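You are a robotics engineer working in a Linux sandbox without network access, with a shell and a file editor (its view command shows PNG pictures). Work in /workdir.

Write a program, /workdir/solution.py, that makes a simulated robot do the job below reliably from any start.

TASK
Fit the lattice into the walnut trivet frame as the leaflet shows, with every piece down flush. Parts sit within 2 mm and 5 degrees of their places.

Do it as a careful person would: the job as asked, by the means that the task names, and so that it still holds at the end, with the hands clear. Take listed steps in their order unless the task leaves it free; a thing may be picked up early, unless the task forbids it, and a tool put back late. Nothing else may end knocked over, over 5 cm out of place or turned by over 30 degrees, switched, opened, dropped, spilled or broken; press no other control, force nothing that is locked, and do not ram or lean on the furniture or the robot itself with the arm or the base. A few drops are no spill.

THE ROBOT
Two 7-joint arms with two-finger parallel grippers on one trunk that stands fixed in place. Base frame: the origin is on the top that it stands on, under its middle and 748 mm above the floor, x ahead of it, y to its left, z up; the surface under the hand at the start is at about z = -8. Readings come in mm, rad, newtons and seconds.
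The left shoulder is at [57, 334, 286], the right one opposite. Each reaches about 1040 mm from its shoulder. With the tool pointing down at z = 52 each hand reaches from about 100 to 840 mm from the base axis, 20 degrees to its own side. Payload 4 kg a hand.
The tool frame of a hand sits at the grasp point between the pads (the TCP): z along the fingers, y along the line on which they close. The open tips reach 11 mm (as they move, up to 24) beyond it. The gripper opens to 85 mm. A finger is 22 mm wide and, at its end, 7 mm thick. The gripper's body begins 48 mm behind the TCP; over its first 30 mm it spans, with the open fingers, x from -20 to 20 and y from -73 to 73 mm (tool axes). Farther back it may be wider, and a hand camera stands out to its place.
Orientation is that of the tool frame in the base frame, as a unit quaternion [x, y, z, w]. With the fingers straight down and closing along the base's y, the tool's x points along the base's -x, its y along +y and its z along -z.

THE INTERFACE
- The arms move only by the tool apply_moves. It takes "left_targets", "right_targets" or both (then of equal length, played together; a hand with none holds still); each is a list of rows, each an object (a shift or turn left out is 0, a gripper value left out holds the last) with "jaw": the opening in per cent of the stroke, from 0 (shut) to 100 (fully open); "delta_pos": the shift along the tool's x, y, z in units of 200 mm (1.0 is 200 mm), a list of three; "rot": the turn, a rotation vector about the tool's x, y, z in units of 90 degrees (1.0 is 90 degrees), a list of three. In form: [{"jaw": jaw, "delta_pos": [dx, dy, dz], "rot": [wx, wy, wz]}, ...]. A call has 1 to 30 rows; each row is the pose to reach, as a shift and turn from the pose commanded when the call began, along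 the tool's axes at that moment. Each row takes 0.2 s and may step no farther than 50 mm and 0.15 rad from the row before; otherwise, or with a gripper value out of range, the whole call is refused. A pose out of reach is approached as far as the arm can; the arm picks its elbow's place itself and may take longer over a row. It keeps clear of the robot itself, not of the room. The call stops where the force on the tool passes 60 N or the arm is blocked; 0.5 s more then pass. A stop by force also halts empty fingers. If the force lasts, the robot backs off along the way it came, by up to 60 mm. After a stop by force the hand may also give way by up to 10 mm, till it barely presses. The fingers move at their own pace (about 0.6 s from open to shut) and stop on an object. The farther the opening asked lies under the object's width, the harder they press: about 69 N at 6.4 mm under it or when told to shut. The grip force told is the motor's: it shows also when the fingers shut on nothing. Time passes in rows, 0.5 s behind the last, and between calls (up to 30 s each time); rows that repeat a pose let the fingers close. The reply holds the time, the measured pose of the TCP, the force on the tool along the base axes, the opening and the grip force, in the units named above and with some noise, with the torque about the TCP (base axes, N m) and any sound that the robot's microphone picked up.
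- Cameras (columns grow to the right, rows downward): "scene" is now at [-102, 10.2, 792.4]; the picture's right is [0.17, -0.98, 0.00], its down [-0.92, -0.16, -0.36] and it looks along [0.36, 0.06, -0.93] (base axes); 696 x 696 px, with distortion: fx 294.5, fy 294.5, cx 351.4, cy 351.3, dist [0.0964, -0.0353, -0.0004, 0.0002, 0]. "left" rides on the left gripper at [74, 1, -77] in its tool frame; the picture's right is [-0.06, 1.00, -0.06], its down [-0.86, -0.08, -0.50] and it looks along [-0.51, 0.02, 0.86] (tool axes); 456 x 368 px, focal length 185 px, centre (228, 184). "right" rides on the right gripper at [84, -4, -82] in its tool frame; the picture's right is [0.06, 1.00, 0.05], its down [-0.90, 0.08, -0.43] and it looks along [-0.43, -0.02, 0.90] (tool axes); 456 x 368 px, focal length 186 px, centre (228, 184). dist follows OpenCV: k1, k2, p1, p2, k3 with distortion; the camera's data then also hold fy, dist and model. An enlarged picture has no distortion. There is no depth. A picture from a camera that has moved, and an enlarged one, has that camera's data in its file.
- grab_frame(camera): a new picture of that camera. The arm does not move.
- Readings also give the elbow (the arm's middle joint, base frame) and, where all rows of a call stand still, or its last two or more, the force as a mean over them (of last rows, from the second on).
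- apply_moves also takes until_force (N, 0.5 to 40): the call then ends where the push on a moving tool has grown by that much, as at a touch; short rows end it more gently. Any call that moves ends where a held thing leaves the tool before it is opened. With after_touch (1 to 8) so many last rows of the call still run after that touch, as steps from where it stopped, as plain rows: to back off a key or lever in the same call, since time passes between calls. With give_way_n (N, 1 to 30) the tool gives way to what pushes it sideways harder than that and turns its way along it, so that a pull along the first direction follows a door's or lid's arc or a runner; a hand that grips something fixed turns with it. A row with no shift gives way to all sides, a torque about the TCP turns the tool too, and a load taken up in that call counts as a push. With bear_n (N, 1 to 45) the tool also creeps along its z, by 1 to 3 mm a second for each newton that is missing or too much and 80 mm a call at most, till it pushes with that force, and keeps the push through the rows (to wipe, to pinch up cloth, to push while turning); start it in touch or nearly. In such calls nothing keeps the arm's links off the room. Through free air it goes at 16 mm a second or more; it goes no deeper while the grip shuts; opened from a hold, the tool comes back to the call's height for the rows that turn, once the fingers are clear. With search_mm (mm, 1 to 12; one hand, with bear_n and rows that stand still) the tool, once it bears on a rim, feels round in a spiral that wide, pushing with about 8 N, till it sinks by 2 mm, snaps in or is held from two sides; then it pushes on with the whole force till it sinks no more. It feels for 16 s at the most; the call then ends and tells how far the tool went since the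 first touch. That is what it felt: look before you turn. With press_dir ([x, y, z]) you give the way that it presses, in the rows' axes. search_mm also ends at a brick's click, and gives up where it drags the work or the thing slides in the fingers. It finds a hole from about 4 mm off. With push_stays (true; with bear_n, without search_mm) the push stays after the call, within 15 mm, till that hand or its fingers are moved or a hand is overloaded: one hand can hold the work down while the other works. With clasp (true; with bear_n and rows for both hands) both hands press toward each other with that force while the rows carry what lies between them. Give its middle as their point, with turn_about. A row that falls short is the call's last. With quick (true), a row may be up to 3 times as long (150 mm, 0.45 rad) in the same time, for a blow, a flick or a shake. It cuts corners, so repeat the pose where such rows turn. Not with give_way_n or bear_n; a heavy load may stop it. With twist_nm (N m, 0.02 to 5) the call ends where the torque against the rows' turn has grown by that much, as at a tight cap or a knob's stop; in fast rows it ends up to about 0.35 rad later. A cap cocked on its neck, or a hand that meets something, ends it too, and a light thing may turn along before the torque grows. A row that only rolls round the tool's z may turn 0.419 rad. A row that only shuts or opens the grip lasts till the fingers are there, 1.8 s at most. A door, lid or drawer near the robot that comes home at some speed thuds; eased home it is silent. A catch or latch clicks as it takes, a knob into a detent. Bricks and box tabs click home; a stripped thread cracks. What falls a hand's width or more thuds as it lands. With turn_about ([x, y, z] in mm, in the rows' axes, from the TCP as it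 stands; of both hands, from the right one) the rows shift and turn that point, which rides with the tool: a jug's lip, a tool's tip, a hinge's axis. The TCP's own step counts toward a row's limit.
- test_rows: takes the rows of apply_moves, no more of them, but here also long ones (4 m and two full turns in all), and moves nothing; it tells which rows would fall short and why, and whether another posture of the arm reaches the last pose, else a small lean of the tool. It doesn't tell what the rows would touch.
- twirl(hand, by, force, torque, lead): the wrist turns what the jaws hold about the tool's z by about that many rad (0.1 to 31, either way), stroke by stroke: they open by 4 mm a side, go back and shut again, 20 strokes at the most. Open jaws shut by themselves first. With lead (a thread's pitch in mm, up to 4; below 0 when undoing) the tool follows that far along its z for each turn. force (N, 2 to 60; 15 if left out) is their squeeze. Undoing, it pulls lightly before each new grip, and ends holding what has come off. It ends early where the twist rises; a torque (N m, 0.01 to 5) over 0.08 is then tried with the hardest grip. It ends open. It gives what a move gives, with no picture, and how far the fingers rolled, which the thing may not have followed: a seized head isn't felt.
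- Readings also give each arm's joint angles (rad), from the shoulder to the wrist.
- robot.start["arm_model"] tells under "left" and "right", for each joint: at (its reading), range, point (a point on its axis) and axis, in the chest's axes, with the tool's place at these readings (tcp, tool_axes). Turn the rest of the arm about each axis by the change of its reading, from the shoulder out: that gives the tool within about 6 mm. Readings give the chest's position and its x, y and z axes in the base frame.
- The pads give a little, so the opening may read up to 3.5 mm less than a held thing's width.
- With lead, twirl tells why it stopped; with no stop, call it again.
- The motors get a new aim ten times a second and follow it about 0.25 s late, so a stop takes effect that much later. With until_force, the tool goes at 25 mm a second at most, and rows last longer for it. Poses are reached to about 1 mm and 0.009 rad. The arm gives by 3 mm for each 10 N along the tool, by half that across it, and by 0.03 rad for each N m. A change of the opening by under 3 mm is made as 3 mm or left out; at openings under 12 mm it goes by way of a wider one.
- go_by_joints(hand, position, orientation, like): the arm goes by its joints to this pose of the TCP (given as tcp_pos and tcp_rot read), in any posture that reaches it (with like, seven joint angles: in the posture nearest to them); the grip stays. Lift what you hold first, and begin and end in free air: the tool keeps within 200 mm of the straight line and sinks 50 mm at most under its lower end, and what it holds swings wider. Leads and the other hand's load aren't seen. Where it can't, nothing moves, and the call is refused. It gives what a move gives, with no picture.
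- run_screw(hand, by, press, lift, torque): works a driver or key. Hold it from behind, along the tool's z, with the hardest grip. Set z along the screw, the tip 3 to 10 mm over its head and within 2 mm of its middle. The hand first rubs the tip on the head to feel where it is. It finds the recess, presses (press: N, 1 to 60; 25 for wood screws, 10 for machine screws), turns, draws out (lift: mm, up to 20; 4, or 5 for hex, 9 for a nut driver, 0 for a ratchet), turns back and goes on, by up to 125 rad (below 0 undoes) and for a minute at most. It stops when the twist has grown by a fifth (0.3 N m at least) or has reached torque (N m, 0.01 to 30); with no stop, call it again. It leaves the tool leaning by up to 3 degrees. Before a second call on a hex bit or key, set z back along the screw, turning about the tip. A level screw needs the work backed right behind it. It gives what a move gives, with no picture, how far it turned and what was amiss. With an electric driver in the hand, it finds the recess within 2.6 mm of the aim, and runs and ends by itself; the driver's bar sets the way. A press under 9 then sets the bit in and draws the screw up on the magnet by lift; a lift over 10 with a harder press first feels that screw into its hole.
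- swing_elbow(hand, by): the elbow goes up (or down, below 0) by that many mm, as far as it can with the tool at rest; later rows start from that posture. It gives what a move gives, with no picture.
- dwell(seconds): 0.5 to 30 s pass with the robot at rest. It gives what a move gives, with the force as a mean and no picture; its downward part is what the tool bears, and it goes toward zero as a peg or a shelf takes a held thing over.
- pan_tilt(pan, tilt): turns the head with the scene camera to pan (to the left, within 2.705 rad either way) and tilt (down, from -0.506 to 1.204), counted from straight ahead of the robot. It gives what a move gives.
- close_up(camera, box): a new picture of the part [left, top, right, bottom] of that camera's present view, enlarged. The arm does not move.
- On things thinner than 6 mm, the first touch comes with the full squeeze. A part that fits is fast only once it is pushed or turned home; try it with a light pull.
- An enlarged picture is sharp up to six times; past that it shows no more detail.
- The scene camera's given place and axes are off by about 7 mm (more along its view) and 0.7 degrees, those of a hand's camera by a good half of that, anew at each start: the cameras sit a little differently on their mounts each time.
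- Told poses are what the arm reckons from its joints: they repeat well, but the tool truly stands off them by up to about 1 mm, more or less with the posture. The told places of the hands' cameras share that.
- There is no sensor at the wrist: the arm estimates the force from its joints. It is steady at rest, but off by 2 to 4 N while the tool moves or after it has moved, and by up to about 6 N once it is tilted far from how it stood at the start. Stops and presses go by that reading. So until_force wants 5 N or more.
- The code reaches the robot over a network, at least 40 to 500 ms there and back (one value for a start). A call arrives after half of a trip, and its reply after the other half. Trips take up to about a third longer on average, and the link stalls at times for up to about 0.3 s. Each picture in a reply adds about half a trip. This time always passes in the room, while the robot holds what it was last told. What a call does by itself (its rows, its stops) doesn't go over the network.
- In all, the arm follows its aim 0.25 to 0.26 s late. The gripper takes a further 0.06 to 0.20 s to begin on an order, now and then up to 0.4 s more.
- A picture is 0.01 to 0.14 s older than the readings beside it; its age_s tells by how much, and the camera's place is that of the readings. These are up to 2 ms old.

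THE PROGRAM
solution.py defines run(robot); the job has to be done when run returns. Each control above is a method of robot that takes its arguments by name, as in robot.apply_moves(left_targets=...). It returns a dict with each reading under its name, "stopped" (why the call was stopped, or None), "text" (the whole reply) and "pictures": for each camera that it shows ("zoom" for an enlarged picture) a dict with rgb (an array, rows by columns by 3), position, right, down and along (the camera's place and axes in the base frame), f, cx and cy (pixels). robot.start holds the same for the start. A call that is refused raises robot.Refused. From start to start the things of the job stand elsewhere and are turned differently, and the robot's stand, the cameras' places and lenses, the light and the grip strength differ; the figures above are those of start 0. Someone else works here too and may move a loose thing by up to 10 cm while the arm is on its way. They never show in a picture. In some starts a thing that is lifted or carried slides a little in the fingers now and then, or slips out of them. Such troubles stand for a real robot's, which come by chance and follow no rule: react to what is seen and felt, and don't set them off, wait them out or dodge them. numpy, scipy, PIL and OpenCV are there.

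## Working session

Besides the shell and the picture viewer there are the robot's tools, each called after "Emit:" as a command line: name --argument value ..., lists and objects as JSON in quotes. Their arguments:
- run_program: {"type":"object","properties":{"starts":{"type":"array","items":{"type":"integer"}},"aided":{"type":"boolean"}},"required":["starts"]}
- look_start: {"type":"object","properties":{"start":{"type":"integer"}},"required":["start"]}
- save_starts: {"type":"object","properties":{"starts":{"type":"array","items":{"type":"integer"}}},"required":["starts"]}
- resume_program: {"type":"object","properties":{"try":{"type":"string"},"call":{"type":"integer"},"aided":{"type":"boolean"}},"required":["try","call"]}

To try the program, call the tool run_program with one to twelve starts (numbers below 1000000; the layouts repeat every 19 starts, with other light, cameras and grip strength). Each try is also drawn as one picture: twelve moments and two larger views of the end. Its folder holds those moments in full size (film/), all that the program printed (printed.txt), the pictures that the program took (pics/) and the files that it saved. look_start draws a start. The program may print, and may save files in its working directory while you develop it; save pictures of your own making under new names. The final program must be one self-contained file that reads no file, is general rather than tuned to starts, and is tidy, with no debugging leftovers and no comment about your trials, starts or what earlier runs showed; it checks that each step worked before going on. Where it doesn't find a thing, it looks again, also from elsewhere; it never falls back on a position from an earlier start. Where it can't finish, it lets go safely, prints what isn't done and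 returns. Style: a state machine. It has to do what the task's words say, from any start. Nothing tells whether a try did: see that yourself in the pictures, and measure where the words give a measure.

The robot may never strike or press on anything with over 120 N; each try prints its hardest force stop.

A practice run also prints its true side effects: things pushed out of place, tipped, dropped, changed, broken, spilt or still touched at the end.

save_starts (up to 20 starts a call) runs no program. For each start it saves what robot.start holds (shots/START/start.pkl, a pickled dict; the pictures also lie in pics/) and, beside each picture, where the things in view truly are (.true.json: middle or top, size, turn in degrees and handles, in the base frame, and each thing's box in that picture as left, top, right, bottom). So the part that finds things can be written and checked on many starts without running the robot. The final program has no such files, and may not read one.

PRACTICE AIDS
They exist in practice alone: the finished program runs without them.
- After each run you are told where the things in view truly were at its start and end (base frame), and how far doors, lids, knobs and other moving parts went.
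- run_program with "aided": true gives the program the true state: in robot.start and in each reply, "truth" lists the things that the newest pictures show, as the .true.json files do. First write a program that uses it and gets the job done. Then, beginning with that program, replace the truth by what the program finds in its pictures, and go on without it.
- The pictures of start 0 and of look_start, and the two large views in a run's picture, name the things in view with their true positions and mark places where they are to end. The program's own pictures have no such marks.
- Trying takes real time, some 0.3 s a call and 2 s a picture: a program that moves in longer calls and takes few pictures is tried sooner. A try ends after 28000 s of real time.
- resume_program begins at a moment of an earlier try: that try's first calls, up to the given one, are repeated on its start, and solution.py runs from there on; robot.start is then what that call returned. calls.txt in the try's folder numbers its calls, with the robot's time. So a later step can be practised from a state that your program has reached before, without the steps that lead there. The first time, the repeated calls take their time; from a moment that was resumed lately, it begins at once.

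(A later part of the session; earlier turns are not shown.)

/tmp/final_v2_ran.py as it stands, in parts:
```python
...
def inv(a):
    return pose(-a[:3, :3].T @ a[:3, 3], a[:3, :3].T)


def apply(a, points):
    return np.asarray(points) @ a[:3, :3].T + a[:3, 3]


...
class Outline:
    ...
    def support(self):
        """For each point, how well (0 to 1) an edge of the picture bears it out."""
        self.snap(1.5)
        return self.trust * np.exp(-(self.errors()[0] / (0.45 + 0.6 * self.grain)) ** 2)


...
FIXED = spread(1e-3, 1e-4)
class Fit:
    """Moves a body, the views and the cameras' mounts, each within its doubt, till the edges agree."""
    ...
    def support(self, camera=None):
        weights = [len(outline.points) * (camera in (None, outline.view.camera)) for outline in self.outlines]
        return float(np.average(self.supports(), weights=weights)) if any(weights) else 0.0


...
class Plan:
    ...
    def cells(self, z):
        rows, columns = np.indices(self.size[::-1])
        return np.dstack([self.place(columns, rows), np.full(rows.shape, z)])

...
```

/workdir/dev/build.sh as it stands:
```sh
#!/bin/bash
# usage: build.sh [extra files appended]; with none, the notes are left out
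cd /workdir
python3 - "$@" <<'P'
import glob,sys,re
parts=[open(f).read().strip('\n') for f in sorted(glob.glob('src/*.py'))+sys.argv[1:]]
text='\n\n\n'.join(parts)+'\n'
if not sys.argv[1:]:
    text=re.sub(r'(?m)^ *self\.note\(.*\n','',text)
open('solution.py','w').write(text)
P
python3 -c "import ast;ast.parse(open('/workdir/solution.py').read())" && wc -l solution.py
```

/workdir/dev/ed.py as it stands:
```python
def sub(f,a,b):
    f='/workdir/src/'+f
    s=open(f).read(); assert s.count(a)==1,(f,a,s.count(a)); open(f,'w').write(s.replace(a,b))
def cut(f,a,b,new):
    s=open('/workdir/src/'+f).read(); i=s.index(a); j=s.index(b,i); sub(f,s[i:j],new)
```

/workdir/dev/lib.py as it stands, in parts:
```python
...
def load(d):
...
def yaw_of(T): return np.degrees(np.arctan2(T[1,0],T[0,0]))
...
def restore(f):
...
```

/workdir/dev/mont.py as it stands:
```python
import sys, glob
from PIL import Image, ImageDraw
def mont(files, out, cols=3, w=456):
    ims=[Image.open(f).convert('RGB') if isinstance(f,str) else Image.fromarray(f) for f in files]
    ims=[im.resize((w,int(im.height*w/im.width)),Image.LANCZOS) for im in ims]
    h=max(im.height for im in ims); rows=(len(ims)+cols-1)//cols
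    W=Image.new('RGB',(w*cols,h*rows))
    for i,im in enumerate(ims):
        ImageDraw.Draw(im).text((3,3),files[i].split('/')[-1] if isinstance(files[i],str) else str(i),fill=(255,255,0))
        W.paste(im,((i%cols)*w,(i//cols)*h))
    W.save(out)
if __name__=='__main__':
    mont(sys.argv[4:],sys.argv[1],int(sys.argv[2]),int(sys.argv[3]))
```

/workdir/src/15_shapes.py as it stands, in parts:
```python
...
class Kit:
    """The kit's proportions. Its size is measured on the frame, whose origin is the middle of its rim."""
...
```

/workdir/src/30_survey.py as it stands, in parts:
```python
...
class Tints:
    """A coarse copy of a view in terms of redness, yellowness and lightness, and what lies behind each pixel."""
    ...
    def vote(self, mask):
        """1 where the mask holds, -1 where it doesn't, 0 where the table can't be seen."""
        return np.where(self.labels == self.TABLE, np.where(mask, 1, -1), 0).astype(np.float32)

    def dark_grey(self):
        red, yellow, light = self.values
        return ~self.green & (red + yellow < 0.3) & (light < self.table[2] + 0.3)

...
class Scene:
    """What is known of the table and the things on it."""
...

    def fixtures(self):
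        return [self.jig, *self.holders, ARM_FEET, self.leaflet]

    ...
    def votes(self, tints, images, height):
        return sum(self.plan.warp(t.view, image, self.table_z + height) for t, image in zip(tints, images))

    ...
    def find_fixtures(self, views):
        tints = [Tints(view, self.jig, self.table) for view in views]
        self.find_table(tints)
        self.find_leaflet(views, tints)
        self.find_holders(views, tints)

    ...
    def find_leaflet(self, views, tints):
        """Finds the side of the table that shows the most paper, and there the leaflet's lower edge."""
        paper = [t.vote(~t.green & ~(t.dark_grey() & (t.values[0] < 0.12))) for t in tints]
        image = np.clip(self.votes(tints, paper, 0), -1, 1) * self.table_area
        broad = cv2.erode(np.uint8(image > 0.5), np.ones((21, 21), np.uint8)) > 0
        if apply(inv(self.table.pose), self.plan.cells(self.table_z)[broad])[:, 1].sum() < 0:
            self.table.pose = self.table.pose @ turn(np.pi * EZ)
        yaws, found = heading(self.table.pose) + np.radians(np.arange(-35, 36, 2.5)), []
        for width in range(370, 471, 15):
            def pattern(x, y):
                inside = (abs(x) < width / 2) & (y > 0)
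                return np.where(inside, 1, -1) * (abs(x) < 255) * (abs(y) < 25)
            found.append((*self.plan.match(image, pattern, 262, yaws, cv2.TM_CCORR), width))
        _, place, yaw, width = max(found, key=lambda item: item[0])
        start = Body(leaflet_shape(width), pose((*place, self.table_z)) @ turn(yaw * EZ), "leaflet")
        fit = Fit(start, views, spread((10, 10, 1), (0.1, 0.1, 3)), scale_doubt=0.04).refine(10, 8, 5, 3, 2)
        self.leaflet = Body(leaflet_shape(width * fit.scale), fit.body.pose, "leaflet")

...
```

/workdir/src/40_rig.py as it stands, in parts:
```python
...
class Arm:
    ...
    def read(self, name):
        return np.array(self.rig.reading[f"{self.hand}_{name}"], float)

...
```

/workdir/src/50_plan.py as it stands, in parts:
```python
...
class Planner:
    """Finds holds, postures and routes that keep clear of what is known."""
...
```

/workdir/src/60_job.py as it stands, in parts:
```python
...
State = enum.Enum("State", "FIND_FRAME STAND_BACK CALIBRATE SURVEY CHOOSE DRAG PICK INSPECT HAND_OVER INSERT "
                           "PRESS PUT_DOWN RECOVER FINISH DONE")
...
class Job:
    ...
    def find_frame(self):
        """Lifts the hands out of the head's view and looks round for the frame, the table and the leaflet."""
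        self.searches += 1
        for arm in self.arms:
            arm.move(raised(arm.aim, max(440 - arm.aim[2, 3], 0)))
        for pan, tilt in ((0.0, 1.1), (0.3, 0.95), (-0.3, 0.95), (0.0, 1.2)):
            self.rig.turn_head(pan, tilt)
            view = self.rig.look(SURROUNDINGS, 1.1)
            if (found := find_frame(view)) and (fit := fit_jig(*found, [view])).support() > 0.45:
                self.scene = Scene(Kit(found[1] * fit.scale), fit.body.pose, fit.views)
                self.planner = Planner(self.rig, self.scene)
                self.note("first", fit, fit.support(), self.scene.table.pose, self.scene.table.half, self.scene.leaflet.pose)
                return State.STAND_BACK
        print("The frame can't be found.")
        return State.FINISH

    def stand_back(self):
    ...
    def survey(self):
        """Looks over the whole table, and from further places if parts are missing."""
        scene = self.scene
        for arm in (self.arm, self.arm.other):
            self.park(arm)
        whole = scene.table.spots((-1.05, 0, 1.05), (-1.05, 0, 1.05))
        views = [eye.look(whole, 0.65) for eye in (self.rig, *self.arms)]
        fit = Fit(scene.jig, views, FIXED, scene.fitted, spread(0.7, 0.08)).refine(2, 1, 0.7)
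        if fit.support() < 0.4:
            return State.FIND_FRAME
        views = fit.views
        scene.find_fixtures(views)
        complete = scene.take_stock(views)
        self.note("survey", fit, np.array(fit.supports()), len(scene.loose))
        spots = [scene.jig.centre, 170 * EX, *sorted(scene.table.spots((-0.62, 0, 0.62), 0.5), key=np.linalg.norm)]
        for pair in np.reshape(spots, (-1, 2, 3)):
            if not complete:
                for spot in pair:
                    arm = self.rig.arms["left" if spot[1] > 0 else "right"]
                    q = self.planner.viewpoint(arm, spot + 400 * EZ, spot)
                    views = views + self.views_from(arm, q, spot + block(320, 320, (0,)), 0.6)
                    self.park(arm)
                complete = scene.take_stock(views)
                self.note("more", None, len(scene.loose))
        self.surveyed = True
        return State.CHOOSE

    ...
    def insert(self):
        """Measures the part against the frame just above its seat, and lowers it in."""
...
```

View /tmp/m.png

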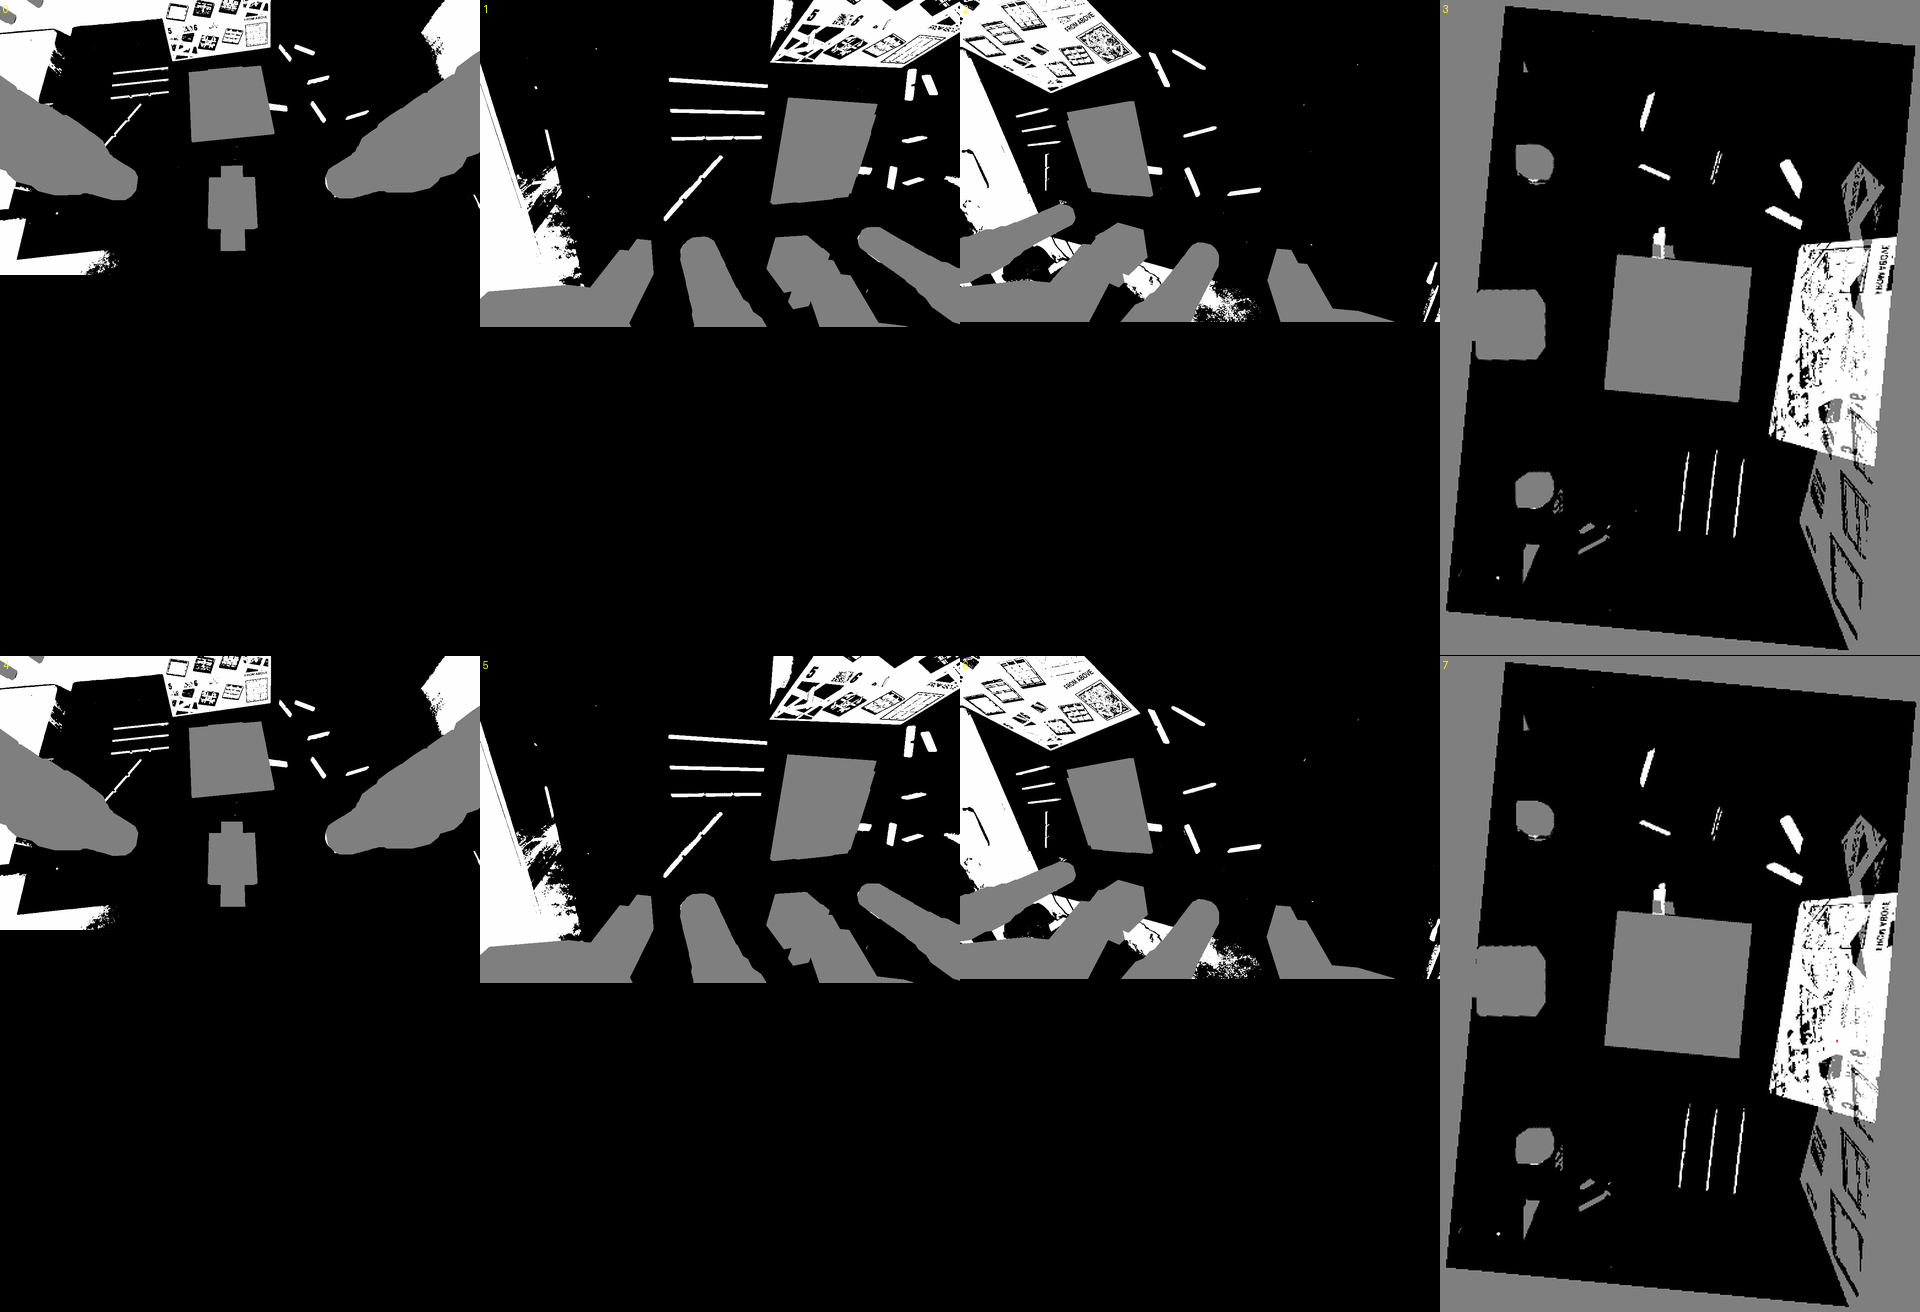

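```bash
cd /workdir && cat > /tmp/d2.py <<'P'
exec(open('/workdir/dev/lib.py').read())
cv2.setNumThreads(1)
fs=[]
for d in sorted(glob.glob('/workdir/runs/02[6-8]_*')+glob.glob('/workdir/runs/03[0-8]_*')):
    fs+=sorted(glob.glob(d+'/n*_first.pkl'))[:1]+sorted(glob.glob(d+'/n*_survey.pkl'))[:1]
for f in fs[::-1][int(sys.argv[1])::2]:
    try: job,D=restore(f)
    except Exception as e: print(f,e); continue
    sc=job.scene; views=D['VF']; old=sc.leaflet; T=sc.table
    tints=[Tints(v,sc.jig,sc.table) for v in views]
    paper=[t.vote(~t.green & ~(t.dark_grey() & (t.values[0] < 0.12))) for t in tints]
    image=np.clip(sc.votes(tints,paper,0),-1,1)*sc.table_area
    y=apply(inv(T.pose),sc.plan.cells(sc.table_z))[...,1]
    broad=cv2.erode(np.uint8(image>0.5),np.ones((21,21),np.uint8))>0
    b=cv2.blur(np.float32(image>0.5),(41,41))
    fit=Fit(old,views,FIXED)
    print(f[14:-4].ljust(32),'old',int(broad.sum()),'peak right %.2f wrong %.2f'%(b[y>0].max(),b[y<0].max()),'support %.2f'%fit.support(),'frame y %.0f'%apply(inv(old.pose),sc.jig.centre)[1],flush=True)
P
(timeout 500 python3 /tmp/d2.py 0 > /tmp/o0.txt & timeout 500 python3 /tmp/d2.py 1 > /tmp/o1.txt; wait); cat /tmp/o0.txt /tmp/o1.txt > /tmp/o.txt; wc -l /tmp/o.txt; echo lowest old; sort -k3 -n /tmp/o.txt | head -8; echo lowest right; sort -k6 -n /tmp/o.txt | head -5; echo highest wrong; sort -k8 -n -r /tmp/o.txt | head -5; echo support; sort -k10 -n /tmp/o.txt | head -8; echo y;  sort -k13 -n -r /tmp/o.txt | head -3; sort -k13 -n /tmp/o.txt | head -3
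```

```text
121 /tmp/o.txt
lowest old
027_start4019/n000_first         old 8 peak right 0.92 wrong 0.09 support 0.53 frame y -221
038_start70026/n004_survey       old 31 peak right 0.97 wrong 0.09 support 0.34 frame y -217
035_start50025/n000_first        old 81 peak right 0.90 wrong 0.14 support 0.39 frame y -205
038_start70026/n000_first        old 234 peak right 0.97 wrong 0.15 support 0.58 frame y -223
030_start30019/n000_first        old 482 peak right 0.98 wrong 0.27 support 0.39 frame y -151
032_start30019/n000_first        old 498 peak right 0.98 wrong 0.27 support 0.36 frame y -151
026_start74/n000_first           old 540 peak right 0.98 wrong 0.18 support 0.31 frame y -204
035_start50025/n004_survey       old 616 peak right 0.99 wrong 0.11 support 0.32 frame y -208
lowest right
035_start50025/n000_first        old 81 peak right 0.90 wrong 0.14 support 0.39 frame y -205
027_start4019/n000_first         old 8 peak right 0.92 wrong 0.09 support 0.53 frame y -221
038_start70026/n000_first        old 234 peak right 0.97 wrong 0.15 support 0.58 frame y -223
038_start70026/n004_survey       old 31 peak right 0.97 wrong 0.09 support 0.34 frame y -217
026_start74/n000_first           old 540 peak right 0.98 wrong 0.18 support 0.31 frame y -204
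highest wrong
036_start30009/n000_first        old 8120 peak right 1.00 wrong 0.94 support 0.67 frame y -216
030_start30009/n000_first        old 8303 peak right 1.00 wrong 0.94 support 0.67 frame y -216
030_start30017/n004_survey       old 7424 peak right 1.00 wrong 0.81 support 0.63 frame y -170
026_start125/n004_survey         old 4101 peak right 1.00 wrong 0.78 support 0.46 frame y -216
026_start120/n000_first          old 4133 peak right 1.00 wrong 0.74 support 0.72 frame y -224
support
036_start60000/n004_survey       old 6645 peak right 1.00 wrong 0.18 support 0.17 frame y -214
026_start74/n004_survey          old 3371 peak right 1.00 wrong 0.19 support 0.19 frame y -209
027_start4026/n004_survey        old 4136 peak right 1.00 wrong 0.18 support 0.22 frame y -211
030_start30019/n004_survey       old 931 peak right 1.00 wrong 0.16 support 0.26 frame y -149
032_start30019/n004_survey       old 881 peak right 1.00 wrong 0.16 support 0.26 frame y -149
027_start4022/n004_survey        old 7242 peak right 1.00 wrong 0.16 support 0.28 frame y -181
026_start29/n004_survey          old 5127 peak right 1.00 wrong 0.07 support 0.31 frame y -222
026_start74/n000_first           old 540 peak right 0.98 wrong 0.18 support 0.31 frame y -204
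y
032_start30057/n000_first        old 7167 peak right 1.00 wrong 0.26 support 0.41 frame y -145
036_start60020/n000_first        old 5588 peak right 1.00 wrong 0.29 support 0.37 frame y -147
036_start60020/n004_survey       old 5497 peak right 1.00 wrong 0.17 support 0.45 frame y -148
027_start4018/n000_first         old 2948 peak right 1.00 wrong 0.29 support 0.54 frame y -232
035_start50017/n000_first        old 2922 peak right 1.00 wrong 0.30 support 0.55 frame y -232
027_start4018/n004_survey        old 3919 peak right 1.00 wrong 0.28 support 0.38 frame y -230
```

```bash
cd /workdir && python3 - <<'P'
s=open('/tmp/d2.py').read()
i=s.index("    b=cv2.blur")
s=s[:i]+'''    b=cv2.blur(np.float32(image>0.5),(31,31))>0.6
    R,W=y[b&(y>0)].sum(),-y[b&(y<0)].sum()
    def pattern(x,y,width=420):
        inside=(abs(x)<width/2)&(y>0)
        return np.where(inside,1,-1)*(abs(x)<255)*(abs(y)<25)
    print(f[14:-4].ljust(32),'R %.0f W %.0f ratio %.3f'%(R/1000,W/1000,W/R),'leaf y %.0f yaw %.0f half %.0f %.0f'%(apply(inv(T.pose),old.centre)[1],yaw_of(inv(T.pose)@old.pose),*T.half),flush=True)
'''
open('/tmp/d3.py','w').write(s)
P
(timeout 500 python3 /tmp/d3.py 0 > /tmp/o0.txt & timeout 500 python3 /tmp/d3.py 1 > /tmp/o1.txt; wait); cat /tmp/o0.txt /tmp/o1.txt > /tmp/o.txt; echo lowest R; sort -k3 -n /tmp/o.txt | head -5; echo worst ratio; sort -k7 -n -r /tmp/o.txt | head -8; echo; sort -k15 -n /tmp/o.txt | sed -n '1,3p;$p'; cat dev/leaf.py | head -30
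```

```text
lowest R
027_start4027/n004_survey        R 2265 W -0 ratio -0.000 leaf y 168 yaw 11 half 628 428
035_start50015/n004_survey       R 2329 W -0 ratio -0.000 leaf y 185 yaw -5 half 630 430
036_start60009/n004_survey       R 2889 W -0 ratio -0.000 leaf y 186 yaw -5 half 630 429
026_start121/n004_survey         R 2995 W -0 ratio -0.000 leaf y 184 yaw -5 half 629 429
030_start30008/n004_survey       R 3092 W -0 ratio -0.000 leaf y 185 yaw -5 half 629 429
worst ratio
026_start125/n004_survey         R 3306 W 176 ratio 0.053 leaf y 211 yaw 4 half 628 428
030_start30017/n004_survey       R 3838 W 189 ratio 0.049 leaf y 188 yaw 1 half 629 406
036_start30009/n000_first        R 4246 W 199 ratio 0.047 leaf y 212 yaw 0 half 626 427
030_start30009/n000_first        R 4249 W 202 ratio 0.047 leaf y 212 yaw 0 half 626 427
036_start30017/n004_survey       R 4906 W 166 ratio 0.034 leaf y 166 yaw 1 half 629 428
026_start118/n004_survey         R 4804 W 98 ratio 0.020 leaf y 182 yaw 9 half 628 428
027_start4023/n000_first         R 4889 W 17 ratio 0.003 leaf y 191 yaw 3 half 632 431
026_start120/n004_survey         R 3964 W 2 ratio 0.001 leaf y 211 yaw 0 half 630 429

030_start30016/n004_survey       R 4111 W -0 ratio -0.000 leaf y 195 yaw 2 half 628 399
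027_start4025/n004_survey        R 3759 W -0 ratio -0.000 leaf y 189 yaw 1 half 630 406
030_start30017/n004_survey       R 3838 W 189 ratio 0.049 leaf y 188 yaw 1 half 629 406
030_start30012/n000_first        R 4216 W -0 ratio -0.000 leaf y 218 yaw 4 half 646 442
exec(open('/workdir/dev/lib.py').read())
def leaf(d,W=900):
    f=sorted(glob.glob(d+'/n*_survey.pkl'))[0]
    job,D=restore(f); v=D['VF'][0]; L=job.scene.leaflet; w=2*L.shape.half[0]
    c=apply(L.pose,np.array([(-.5,.365,.632),(.5,.365,.632),(.5,0,0),(-.5,0,0)])*w)
    H=int(W*.73); M=cv2.getPerspectiveTransform(np.float32(v.project(c)[0]),np.float32([(0,0),(W,0),(W,H),(0,H)]))
    return cv2.warpPerspective(v.rgb,M,(W,H),flags=cv2.INTER_CUBIC)
if __name__=='__main__':
    ims=[leaf(d,int(sys.argv[1])) for d in sys.argv[3:]]; n=int(sys.argv[2])
    ims+=[ims[0]*0]*(-len(ims)%n)
    cv2.imwrite('/tmp/leaf.jpg',np.vstack([np.hstack(ims[i:i+n]) for i in range(0,len(ims),n)])[...,::-1])
```

```bash
cd /workdir && python3 - <<'P'
import sys; sys.path.insert(0,'dev')
from ed import sub
sub('30_survey.py','''        broad = cv2.erode(np.uint8(image > 0.5), np.ones((21, 21), np.uint8)) > 0
''','''        broad = cv2.blur(np.float32(image > 0.5), (31, 31)) > 0.6
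''')
sub('30_survey.py','''    def fixtures(self):
''','''    def leaflet_faces_frame(self):
        return apply(inv(self.leaflet.pose), self.jig.centre)[1] < -Kit.OUTER

    def fixtures(self):
''')
sub('60_job.py','''                self.scene = Scene(Kit(found[1] * fit.scale), fit.body.pose, fit.views)
                self.planner = Planner(self.rig, self.scene)
                self.note("first", fit, fit.support(), self.scene.table.pose, self.scene.table.half, self.scene.leaflet.pose)
                return State.STAND_BACK
        print("The frame can't be found.")
''','''                scene = Scene(Kit(found[1] * fit.scale), fit.body.pose, fit.views)
                if scene.leaflet_faces_frame():
                    self.scene, self.planner = scene, Planner(self.rig, scene)
                    self.note("first", fit, fit.support(), scene.table.pose, scene.table.half, scene.leaflet.pose)
                    return State.STAND_BACK
        print("The frame and its leaflet can't be found.")
''')
sub('60_job.py','''        scene.find_fixtures(views)
        complete''','''        scene.find_fixtures(views)
        if not scene.leaflet_faces_frame():
            return State.FIND_FRAME
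        complete''')
P
grep -n "OUTER" src/15_shapes.py | head -3; python3 dev/replay.py | tail -2; ls shots | tr '\n' ' '
```

```text
105:    OUTER, INNER, FRAME_HEIGHT = 104.0, 90.0, 24.0
134:        side = [block(self.OUTER, (back, self.OUTER), wall)] + self.slotted(back, (self.INNER, back), wall)
135:        floor = block(self.OUTER, self.OUTER, (-self.FRAME_HEIGHT, -self.HEIGHT))
[(1, array([ 354.43, -282.43,   -3.02]), np.float64(104.95237255296645)), (0, array([391.49, 324.72,  -2.98]), np.float64(96.56343322232411))] [562.86  27.29   0.28] -80.62983754006301 [353.24   7.13  -2.96] -84.39072561264038 [630.07 430.22]
False [('cherry', array([ 286., -433.,    7.])), ('strip', array([418., 328.,  17.])), ('strip', array([244., 367.,  14.])), ('red', array([ 561., -216.,    7.])), ('strip', array([471., 334.,  17.])), ('red', array([ 425., -321.,   17.])), ('cherry', array([ 296., -298.,   17.])), ('cherry', array([ 575., -294.,    7.])), ('strip', array([365., 322.,  17.])), ('cherry', array([ 314., -156.,   18.]))]
0 1 10 11 11405 12 13 13306 14 15 15207 16 17 17108 18 19 1900 190000 2 22 25 28 29 3 32 36 38 380001 3801 4 44 47 48 5 51 55 570002 5702 6 7 7603 8 9 9504 
```

Emit:
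save_starts --starts '[81000,81001,81002,81003,81004,81005,81006,81007,81008,81009,81010,81011,81012,81013,81014,81015,81016,81017,81018,81019]'

```text
shots/81000: start.pkl, pics/000_scene.true.json, pics/000_right.true.json, pics/000_left.true.json
shots/81001: start.pkl, pics/000_scene.true.json, pics/000_right.true.json, pics/000_left.true.json
shots/81002: start.pkl, pics/000_scene.true.json, pics/000_right.true.json, pics/000_left.true.json
shots/81003: start.pkl, pics/000_scene.true.json, pics/000_right.true.json, pics/000_left.true.json
shots/81004: start.pkl, pics/000_scene.true.json, pics/000_right.true.json, pics/000_left.true.json
shots/81005: start.pkl, pics/000_scene.true.json, pics/000_right.true.json, pics/000_left.true.json
shots/81006: start.pkl, pics/000_scene.true.json, pics/000_right.true.json, pics/000_left.true.json
shots/81007: start.pkl, pics/000_scene.true.json, pics/000_right.true.json, pics/000_left.true.json
shots/81008: start.pkl, pics/000_scene.true.json, pics/000_right.true.json, pics/000_left.true.json
shots/81009: start.pkl, pics/000_scene.true.json, pics/000_right.true.json, pics/000_left.true.json
shots/81010: start.pkl, pics/000_scene.true.json, pics/000_right.true.json, pics/000_left.true.json
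shots/81011: start.pkl, pics/000_scene.true.json, pics/000_right.true.json, pics/000_left.true.json
shots/81012: start.pkl, pics/000_scene.true.json, pics/000_right.true.json, pics/000_left.true.json
shots/81013: start.pkl, pics/000_scene.true.json, pics/000_right.true.json, pics/000_left.true.json
shots/81014: start.pkl, pics/000_scene.true.json, pics/000_right.true.json, pics/000_left.true.json
shots/81015: start.pkl, pics/000_scene.true.json, pics/000_right.true.json, pics/000_left.true.json
shots/81016: start.pkl, pics/000_scene.true.json, pics/000_right.true.json, pics/000_left.true.json
shots/81017: start.pkl, pics/000_scene.true.json, pics/000_right.true.json, pics/000_left.true.json
shots/81018: start.pkl, pics/000_scene.true.json, pics/000_right.true.json, pics/000_left.true.json
shots/81019: start.pkl, pics/000_scene.true.json, pics/000_right.true.json, pics/000_left.true.json
```

Emit:
save_starts --starts '[81020,81021,81022,81023,81024,81025,81026,81027,81028,81029,81030,81031,81032,81033,81034,81035,81036,81037,81038,81039]'

```text
shots/81020: start.pkl, pics/000_scene.true.json, pics/000_right.true.json, pics/000_left.true.json
shots/81021: start.pkl, pics/000_scene.true.json, pics/000_right.true.json, pics/000_left.true.json
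shots/81022: start.pkl, pics/000_scene.true.json, pics/000_right.true.json, pics/000_left.true.json
shots/81023: start.pkl, pics/000_scene.true.json, pics/000_right.true.json, pics/000_left.true.json
shots/81024: start.pkl, pics/000_scene.true.json, pics/000_right.true.json, pics/000_left.true.json
shots/81025: start.pkl, pics/000_scene.true.json, pics/000_right.true.json, pics/000_left.true.json
shots/81026: start.pkl, pics/000_scene.true.json, pics/000_right.true.json, pics/000_left.true.json
shots/81027: start.pkl, pics/000_scene.true.json, pics/000_right.true.json, pics/000_left.true.json
shots/81028: start.pkl, pics/000_scene.true.json, pics/000_right.true.json, pics/000_left.true.json
shots/81029: start.pkl, pics/000_scene.true.json, pics/000_right.true.json, pics/000_left.true.json
shots/81030: start.pkl, pics/000_scene.true.json, pics/000_right.true.json, pics/000_left.true.json
shots/81031: start.pkl, pics/000_scene.true.json, pics/000_right.true.json, pics/000_left.true.json
shots/81032: start.pkl, pics/000_scene.true.json, pics/000_right.true.json, pics/000_left.true.json
shots/81033: start.pkl, pics/000_scene.true.json, pics/000_right.true.json, pics/000_left.true.json
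shots/81034: start.pkl, pics/000_scene.true.json, pics/000_right.true.json, pics/000_left.true.json
shots/81035: start.pkl, pics/000_scene.true.json, pics/000_right.true.json, pics/000_left.true.json
shots/81036: start.pkl, pics/000_scene.true.json, pics/000_right.true.json, pics/000_left.true.json
shots/81037: start.pkl, pics/000_scene.true.json, pics/000_right.true.json, pics/000_left.true.json
shots/81038: start.pkl, pics/000_scene.true.json, pics/000_right.true.json, pics/000_left.true.json
shots/81039: start.pkl, pics/000_scene.true.json, pics/000_right.true.json, pics/000_left.true.json
```

Emit:
save_starts --starts '[81040,81041,81042,81043,81044,81045,81046,81047,81048,81049,81050,81051,81052,81053,81054,81055,81056,81057,81058,81059]'

```text
shots/81040: start.pkl, pics/000_scene.true.json, pics/000_right.true.json, pics/000_left.true.json
shots/81041: start.pkl, pics/000_scene.true.json, pics/000_right.true.json, pics/000_left.true.json
shots/81042: start.pkl, pics/000_scene.true.json, pics/000_right.true.json, pics/000_left.true.json
shots/81043: start.pkl, pics/000_scene.true.json, pics/000_right.true.json, pics/000_left.true.json
shots/81044: start.pkl, pics/000_scene.true.json, pics/000_right.true.json, pics/000_left.true.json
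shots/81045: start.pkl, pics/000_scene.true.json, pics/000_right.true.json, pics/000_left.true.json
shots/81046: start.pkl, pics/000_scene.true.json, pics/000_right.true.json, pics/000_left.true.json
shots/81047: start.pkl, pics/000_scene.true.json, pics/000_right.true.json, pics/000_left.true.json
shots/81048: start.pkl, pics/000_scene.true.json, pics/000_right.true.json, pics/000_left.true.json
shots/81049: start.pkl, pics/000_scene.true.json, pics/000_right.true.json, pics/000_left.true.json
shots/81050: start.pkl, pics/000_scene.true.json, pics/000_right.true.json, pics/000_left.true.json
shots/81051: start.pkl, pics/000_scene.true.json, pics/000_right.true.json, pics/000_left.true.json
shots/81052: start.pkl, pics/000_scene.true.json, pics/000_right.true.json, pics/000_left.true.json
shots/81053: start.pkl, pics/000_scene.true.json, pics/000_right.true.json, pics/000_left.true.json
shots/81054: start.pkl, pics/000_scene.true.json, pics/000_right.true.json, pics/000_left.true.json
shots/81055: start.pkl, pics/000_scene.true.json, pics/000_right.true.json, pics/000_left.true.json
shots/81056: start.pkl, pics/000_scene.true.json, pics/000_right.true.json, pics/000_left.true.json
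shots/81057: start.pkl, pics/000_scene.true.json, pics/000_right.true.json, pics/000_left.true.json
shots/81058: start.pkl, pics/000_scene.true.json, pics/000_right.true.json, pics/000_left.true.json
shots/81059: start.pkl, pics/000_scene.true.json, pics/000_right.true.json, pics/000_left.true.json
```

Emit:
save_starts --starts '[81060,81061,81062,81063,81064,81065,81066,81067,81068,81069,81070,81071,81072,81073,81074,81075,81076,81077,81078,81079]'

```text
shots/81060: start.pkl, 
shots/81061: start.pkl, pics/000_scene.true.json, pics/000_right.true.json, pics/000_left.true.json
shots/81062: start.pkl, pics/000_scene.true.json, pics/000_right.true.json, pics/000_left.true.json
shots/81063: start.pkl, pics/000_scene.true.json, pics/000_right.true.json, pics/000_left.true.json
shots/81064: start.pkl, pics/000_scene.true.json, pics/000_right.true.json, pics/000_left.true.json
shots/81065: start.pkl, pics/000_scene.true.json, pics/000_right.true.json, pics/000_left.true.json
shots/81066: start.pkl, pics/000_scene.true.json, pics/000_right.true.json, pics/000_left.true.json
shots/81067: start.pkl, pics/000_scene.true.json, pics/000_right.true.json, pics/000_left.true.json
shots/81068: start.pkl, pics/000_scene.true.json, pics/000_right.true.json, pics/000_left.true.json
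shots/81069: start.pkl, pics/000_scene.true.json, pics/000_right.true.json, pics/000_left.true.json
shots/81070: start.pkl, pics/000_scene.true.json, pics/000_right.true.json, pics/000_left.true.json
shots/81071: start.pkl, pics/000_scene.true.json, pics/000_right.true.json, pics/000_left.true.json
shots/81072: start.pkl, pics/000_scene.true.json, pics/000_right.true.json, pics/000_left.true.json
shots/81073: start.pkl, pics/000_scene.true.json, pics/000_right.true.json, pics/000_left.true.json
shots/81074: start.pkl, pics/000_scene.true.json, pics/000_right.true.json, pics/000_left.true.json
shots/81075: start.pkl, pics/000_scene.true.json, pics/000_right.true.json, pics/000_left.true.json
shots/81076: start.pkl, pics/000_scene.true.json, pics/000_right.true.json, pics/000_left.true.json
shots/81077: start.pkl, pics/000_scene.true.json, pics/000_right.true.json, pics/000_left.true.json
shots/81078: start.pkl, pics/000_scene.true.json, pics/000_right.true.json, pics/000_left.true.json
shots/81079: start.pkl, pics/000_scene.true.json, pics/000_right.true.json, pics/000_left.true.json
```

Emit:
save_starts --starts '[81080,81081,81082,81083,81084,81085,81086,81087,81088,81089,81090,81091,81092,81093,81094,81095,81096,81097,81098,81099]'

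```text
shots/81080: start.pkl, pics/000_scene.true.json, pics/000_right.true.json, pics/000_left.true.json
shots/81081: start.pkl, pics/000_scene.true.json, pics/000_right.true.json, pics/000_left.true.json
shots/81082: start.pkl, pics/000_scene.true.json, pics/000_right.true.json, pics/000_left.true.json
shots/81083: start.pkl, pics/000_scene.true.json, pics/000_right.true.json, pics/000_left.true.json
shots/81084: start.pkl, pics/000_scene.true.json, pics/000_right.true.json, pics/000_left.true.json
shots/81085: start.pkl, pics/000_scene.true.json, pics/000_right.true.json, pics/000_left.true.json
shots/81086: start.pkl, pics/000_scene.true.json, pics/000_right.true.json, pics/000_left.true.json
shots/81087: start.pkl, pics/000_scene.true.json, pics/000_right.true.json, pics/000_left.true.json
shots/81088: start.pkl, pics/000_scene.true.json, pics/000_right.true.json, pics/000_left.true.json
shots/81089: start.pkl, pics/000_scene.true.json, pics/000_right.true.json, pics/000_left.true.json
shots/81090: start.pkl, pics/000_scene.true.json, pics/000_right.true.json, pics/000_left.true.json
shots/81091: start.pkl, pics/000_scene.true.json, pics/000_right.true.json, pics/000_left.true.json
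shots/81092: start.pkl, pics/000_scene.true.json, pics/000_right.true.json, pics/000_left.true.json
shots/81093: start.pkl, pics/000_scene.true.json, pics/000_right.true.json, pics/000_left.true.json
shots/81094: start.pkl, pics/000_scene.true.json, pics/000_right.true.json, pics/000_left.true.json
shots/81095: start.pkl, pics/000_scene.true.json, pics/000_right.true.json, pics/000_left.true.json
shots/81096: start.pkl, pics/000_scene.true.json, pics/000_right.true.json, pics/000_left.true.json
shots/81097: start.pkl, pics/000_scene.true.json, pics/000_right.true.json, pics/000_left.true.json
shots/81098: start.pkl, 
shots/81099: start.pkl, pics/000_scene.true.json, pics/000_right.true.json, pics/000_left.true.json
```

```bash
cd /workdir && cat > dev/screen.py <<'P'
import pickle,glob,numpy as np,cv2
np.set_printoptions(precision=2,suppress=True,linewidth=200)
def feats(S):
    F=[]
    for c in ('scene','left','right'):
        rgb=np.uint8(S['pictures'][c]['rgb']); L=np.log(cv2.blur(np.float32(rgb),(3,3))+4); rg=L[...,0]-L[...,1]; gb=L[...,1]-L[...,2]
        sc=gb-rg; m=(sc>np.percentile(sc,95 if c=='scene' else 85))
        m=cv2.erode(np.uint8(m),np.ones((2,2),np.uint8))>0
        g=np.float32(cv2.cvtColor(rgb,cv2.COLOR_RGB2GRAY)); hi=np.abs(g-cv2.GaussianBlur(g,(0,0),1)); lo=np.abs(g-cv2.GaussianBlur(g,(0,0),3))
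        F.append([np.median(rg[m]),np.median(gb[m]),np.median(L[...,1][m]),np.mean(hi[m])/np.median(g[m])*100,np.percentile(hi,99.5)/np.percentile(lo,99.5)])
    return np.array(F)
N=sorted(int(d.split('/')[-1]) for d in glob.glob('/workdir/shots/81*')); X=np.array([feats(pickle.load(open(f'/workdir/shots/{n}/start.pkl','rb'))) for n in N])
Z=(X-X.mean(0))/X.std(0); N=np.array(N)
print('70026',((feats(pickle.load(open('/workdir/runs/038_start70026/start.pkl','rb')))-X.mean(0))/X.std(0)).mean(0))
for k,name in enumerate(('rg','gb','light','grain','sharp')):
    z=Z[:,:,k].mean(1); o=np.argsort(z)
    print(name,[(int(N[i]),int(N[i]%19),round(float(z[i]),1)) for i in (*o[:3],*o[-3:])])
P
python3 dev/screen.py; dev/build.sh dev/trace.py
```

```text
70026 [-0.43 -0.22  0.13  0.63 -0.11]
rg [(81096, 4, -2.3), (81021, 5, -2.1), (81091, 18, -2.0), (81026, 10, 1.4), (81040, 5, 1.4), (81047, 12, 1.7)]
gb [(81096, 4, -2.1), (81092, 0, -1.7), (81000, 3, -1.5), (81018, 2, 1.9), (81012, 15, 2.0), (81076, 3, 2.1)]
light [(81023, 7, -1.7), (81000, 3, -1.7), (81041, 6, -1.5), (81081, 8, 1.6), (81087, 14, 1.6), (81027, 11, 1.7)]
grain [(81048, 13, -1.1), (81086, 13, -1.0), (81020, 4, -0.9), (81068, 14, 1.9), (81078, 5, 2.0), (81022, 6, 2.0)]
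sharp [(81050, 15, -1.5), (81031, 15, -1.0), (81083, 10, -0.9), (81076, 3, 1.1), (81098, 6, 1.2), (81023, 7, 1.2)]
2177 solution.py
```

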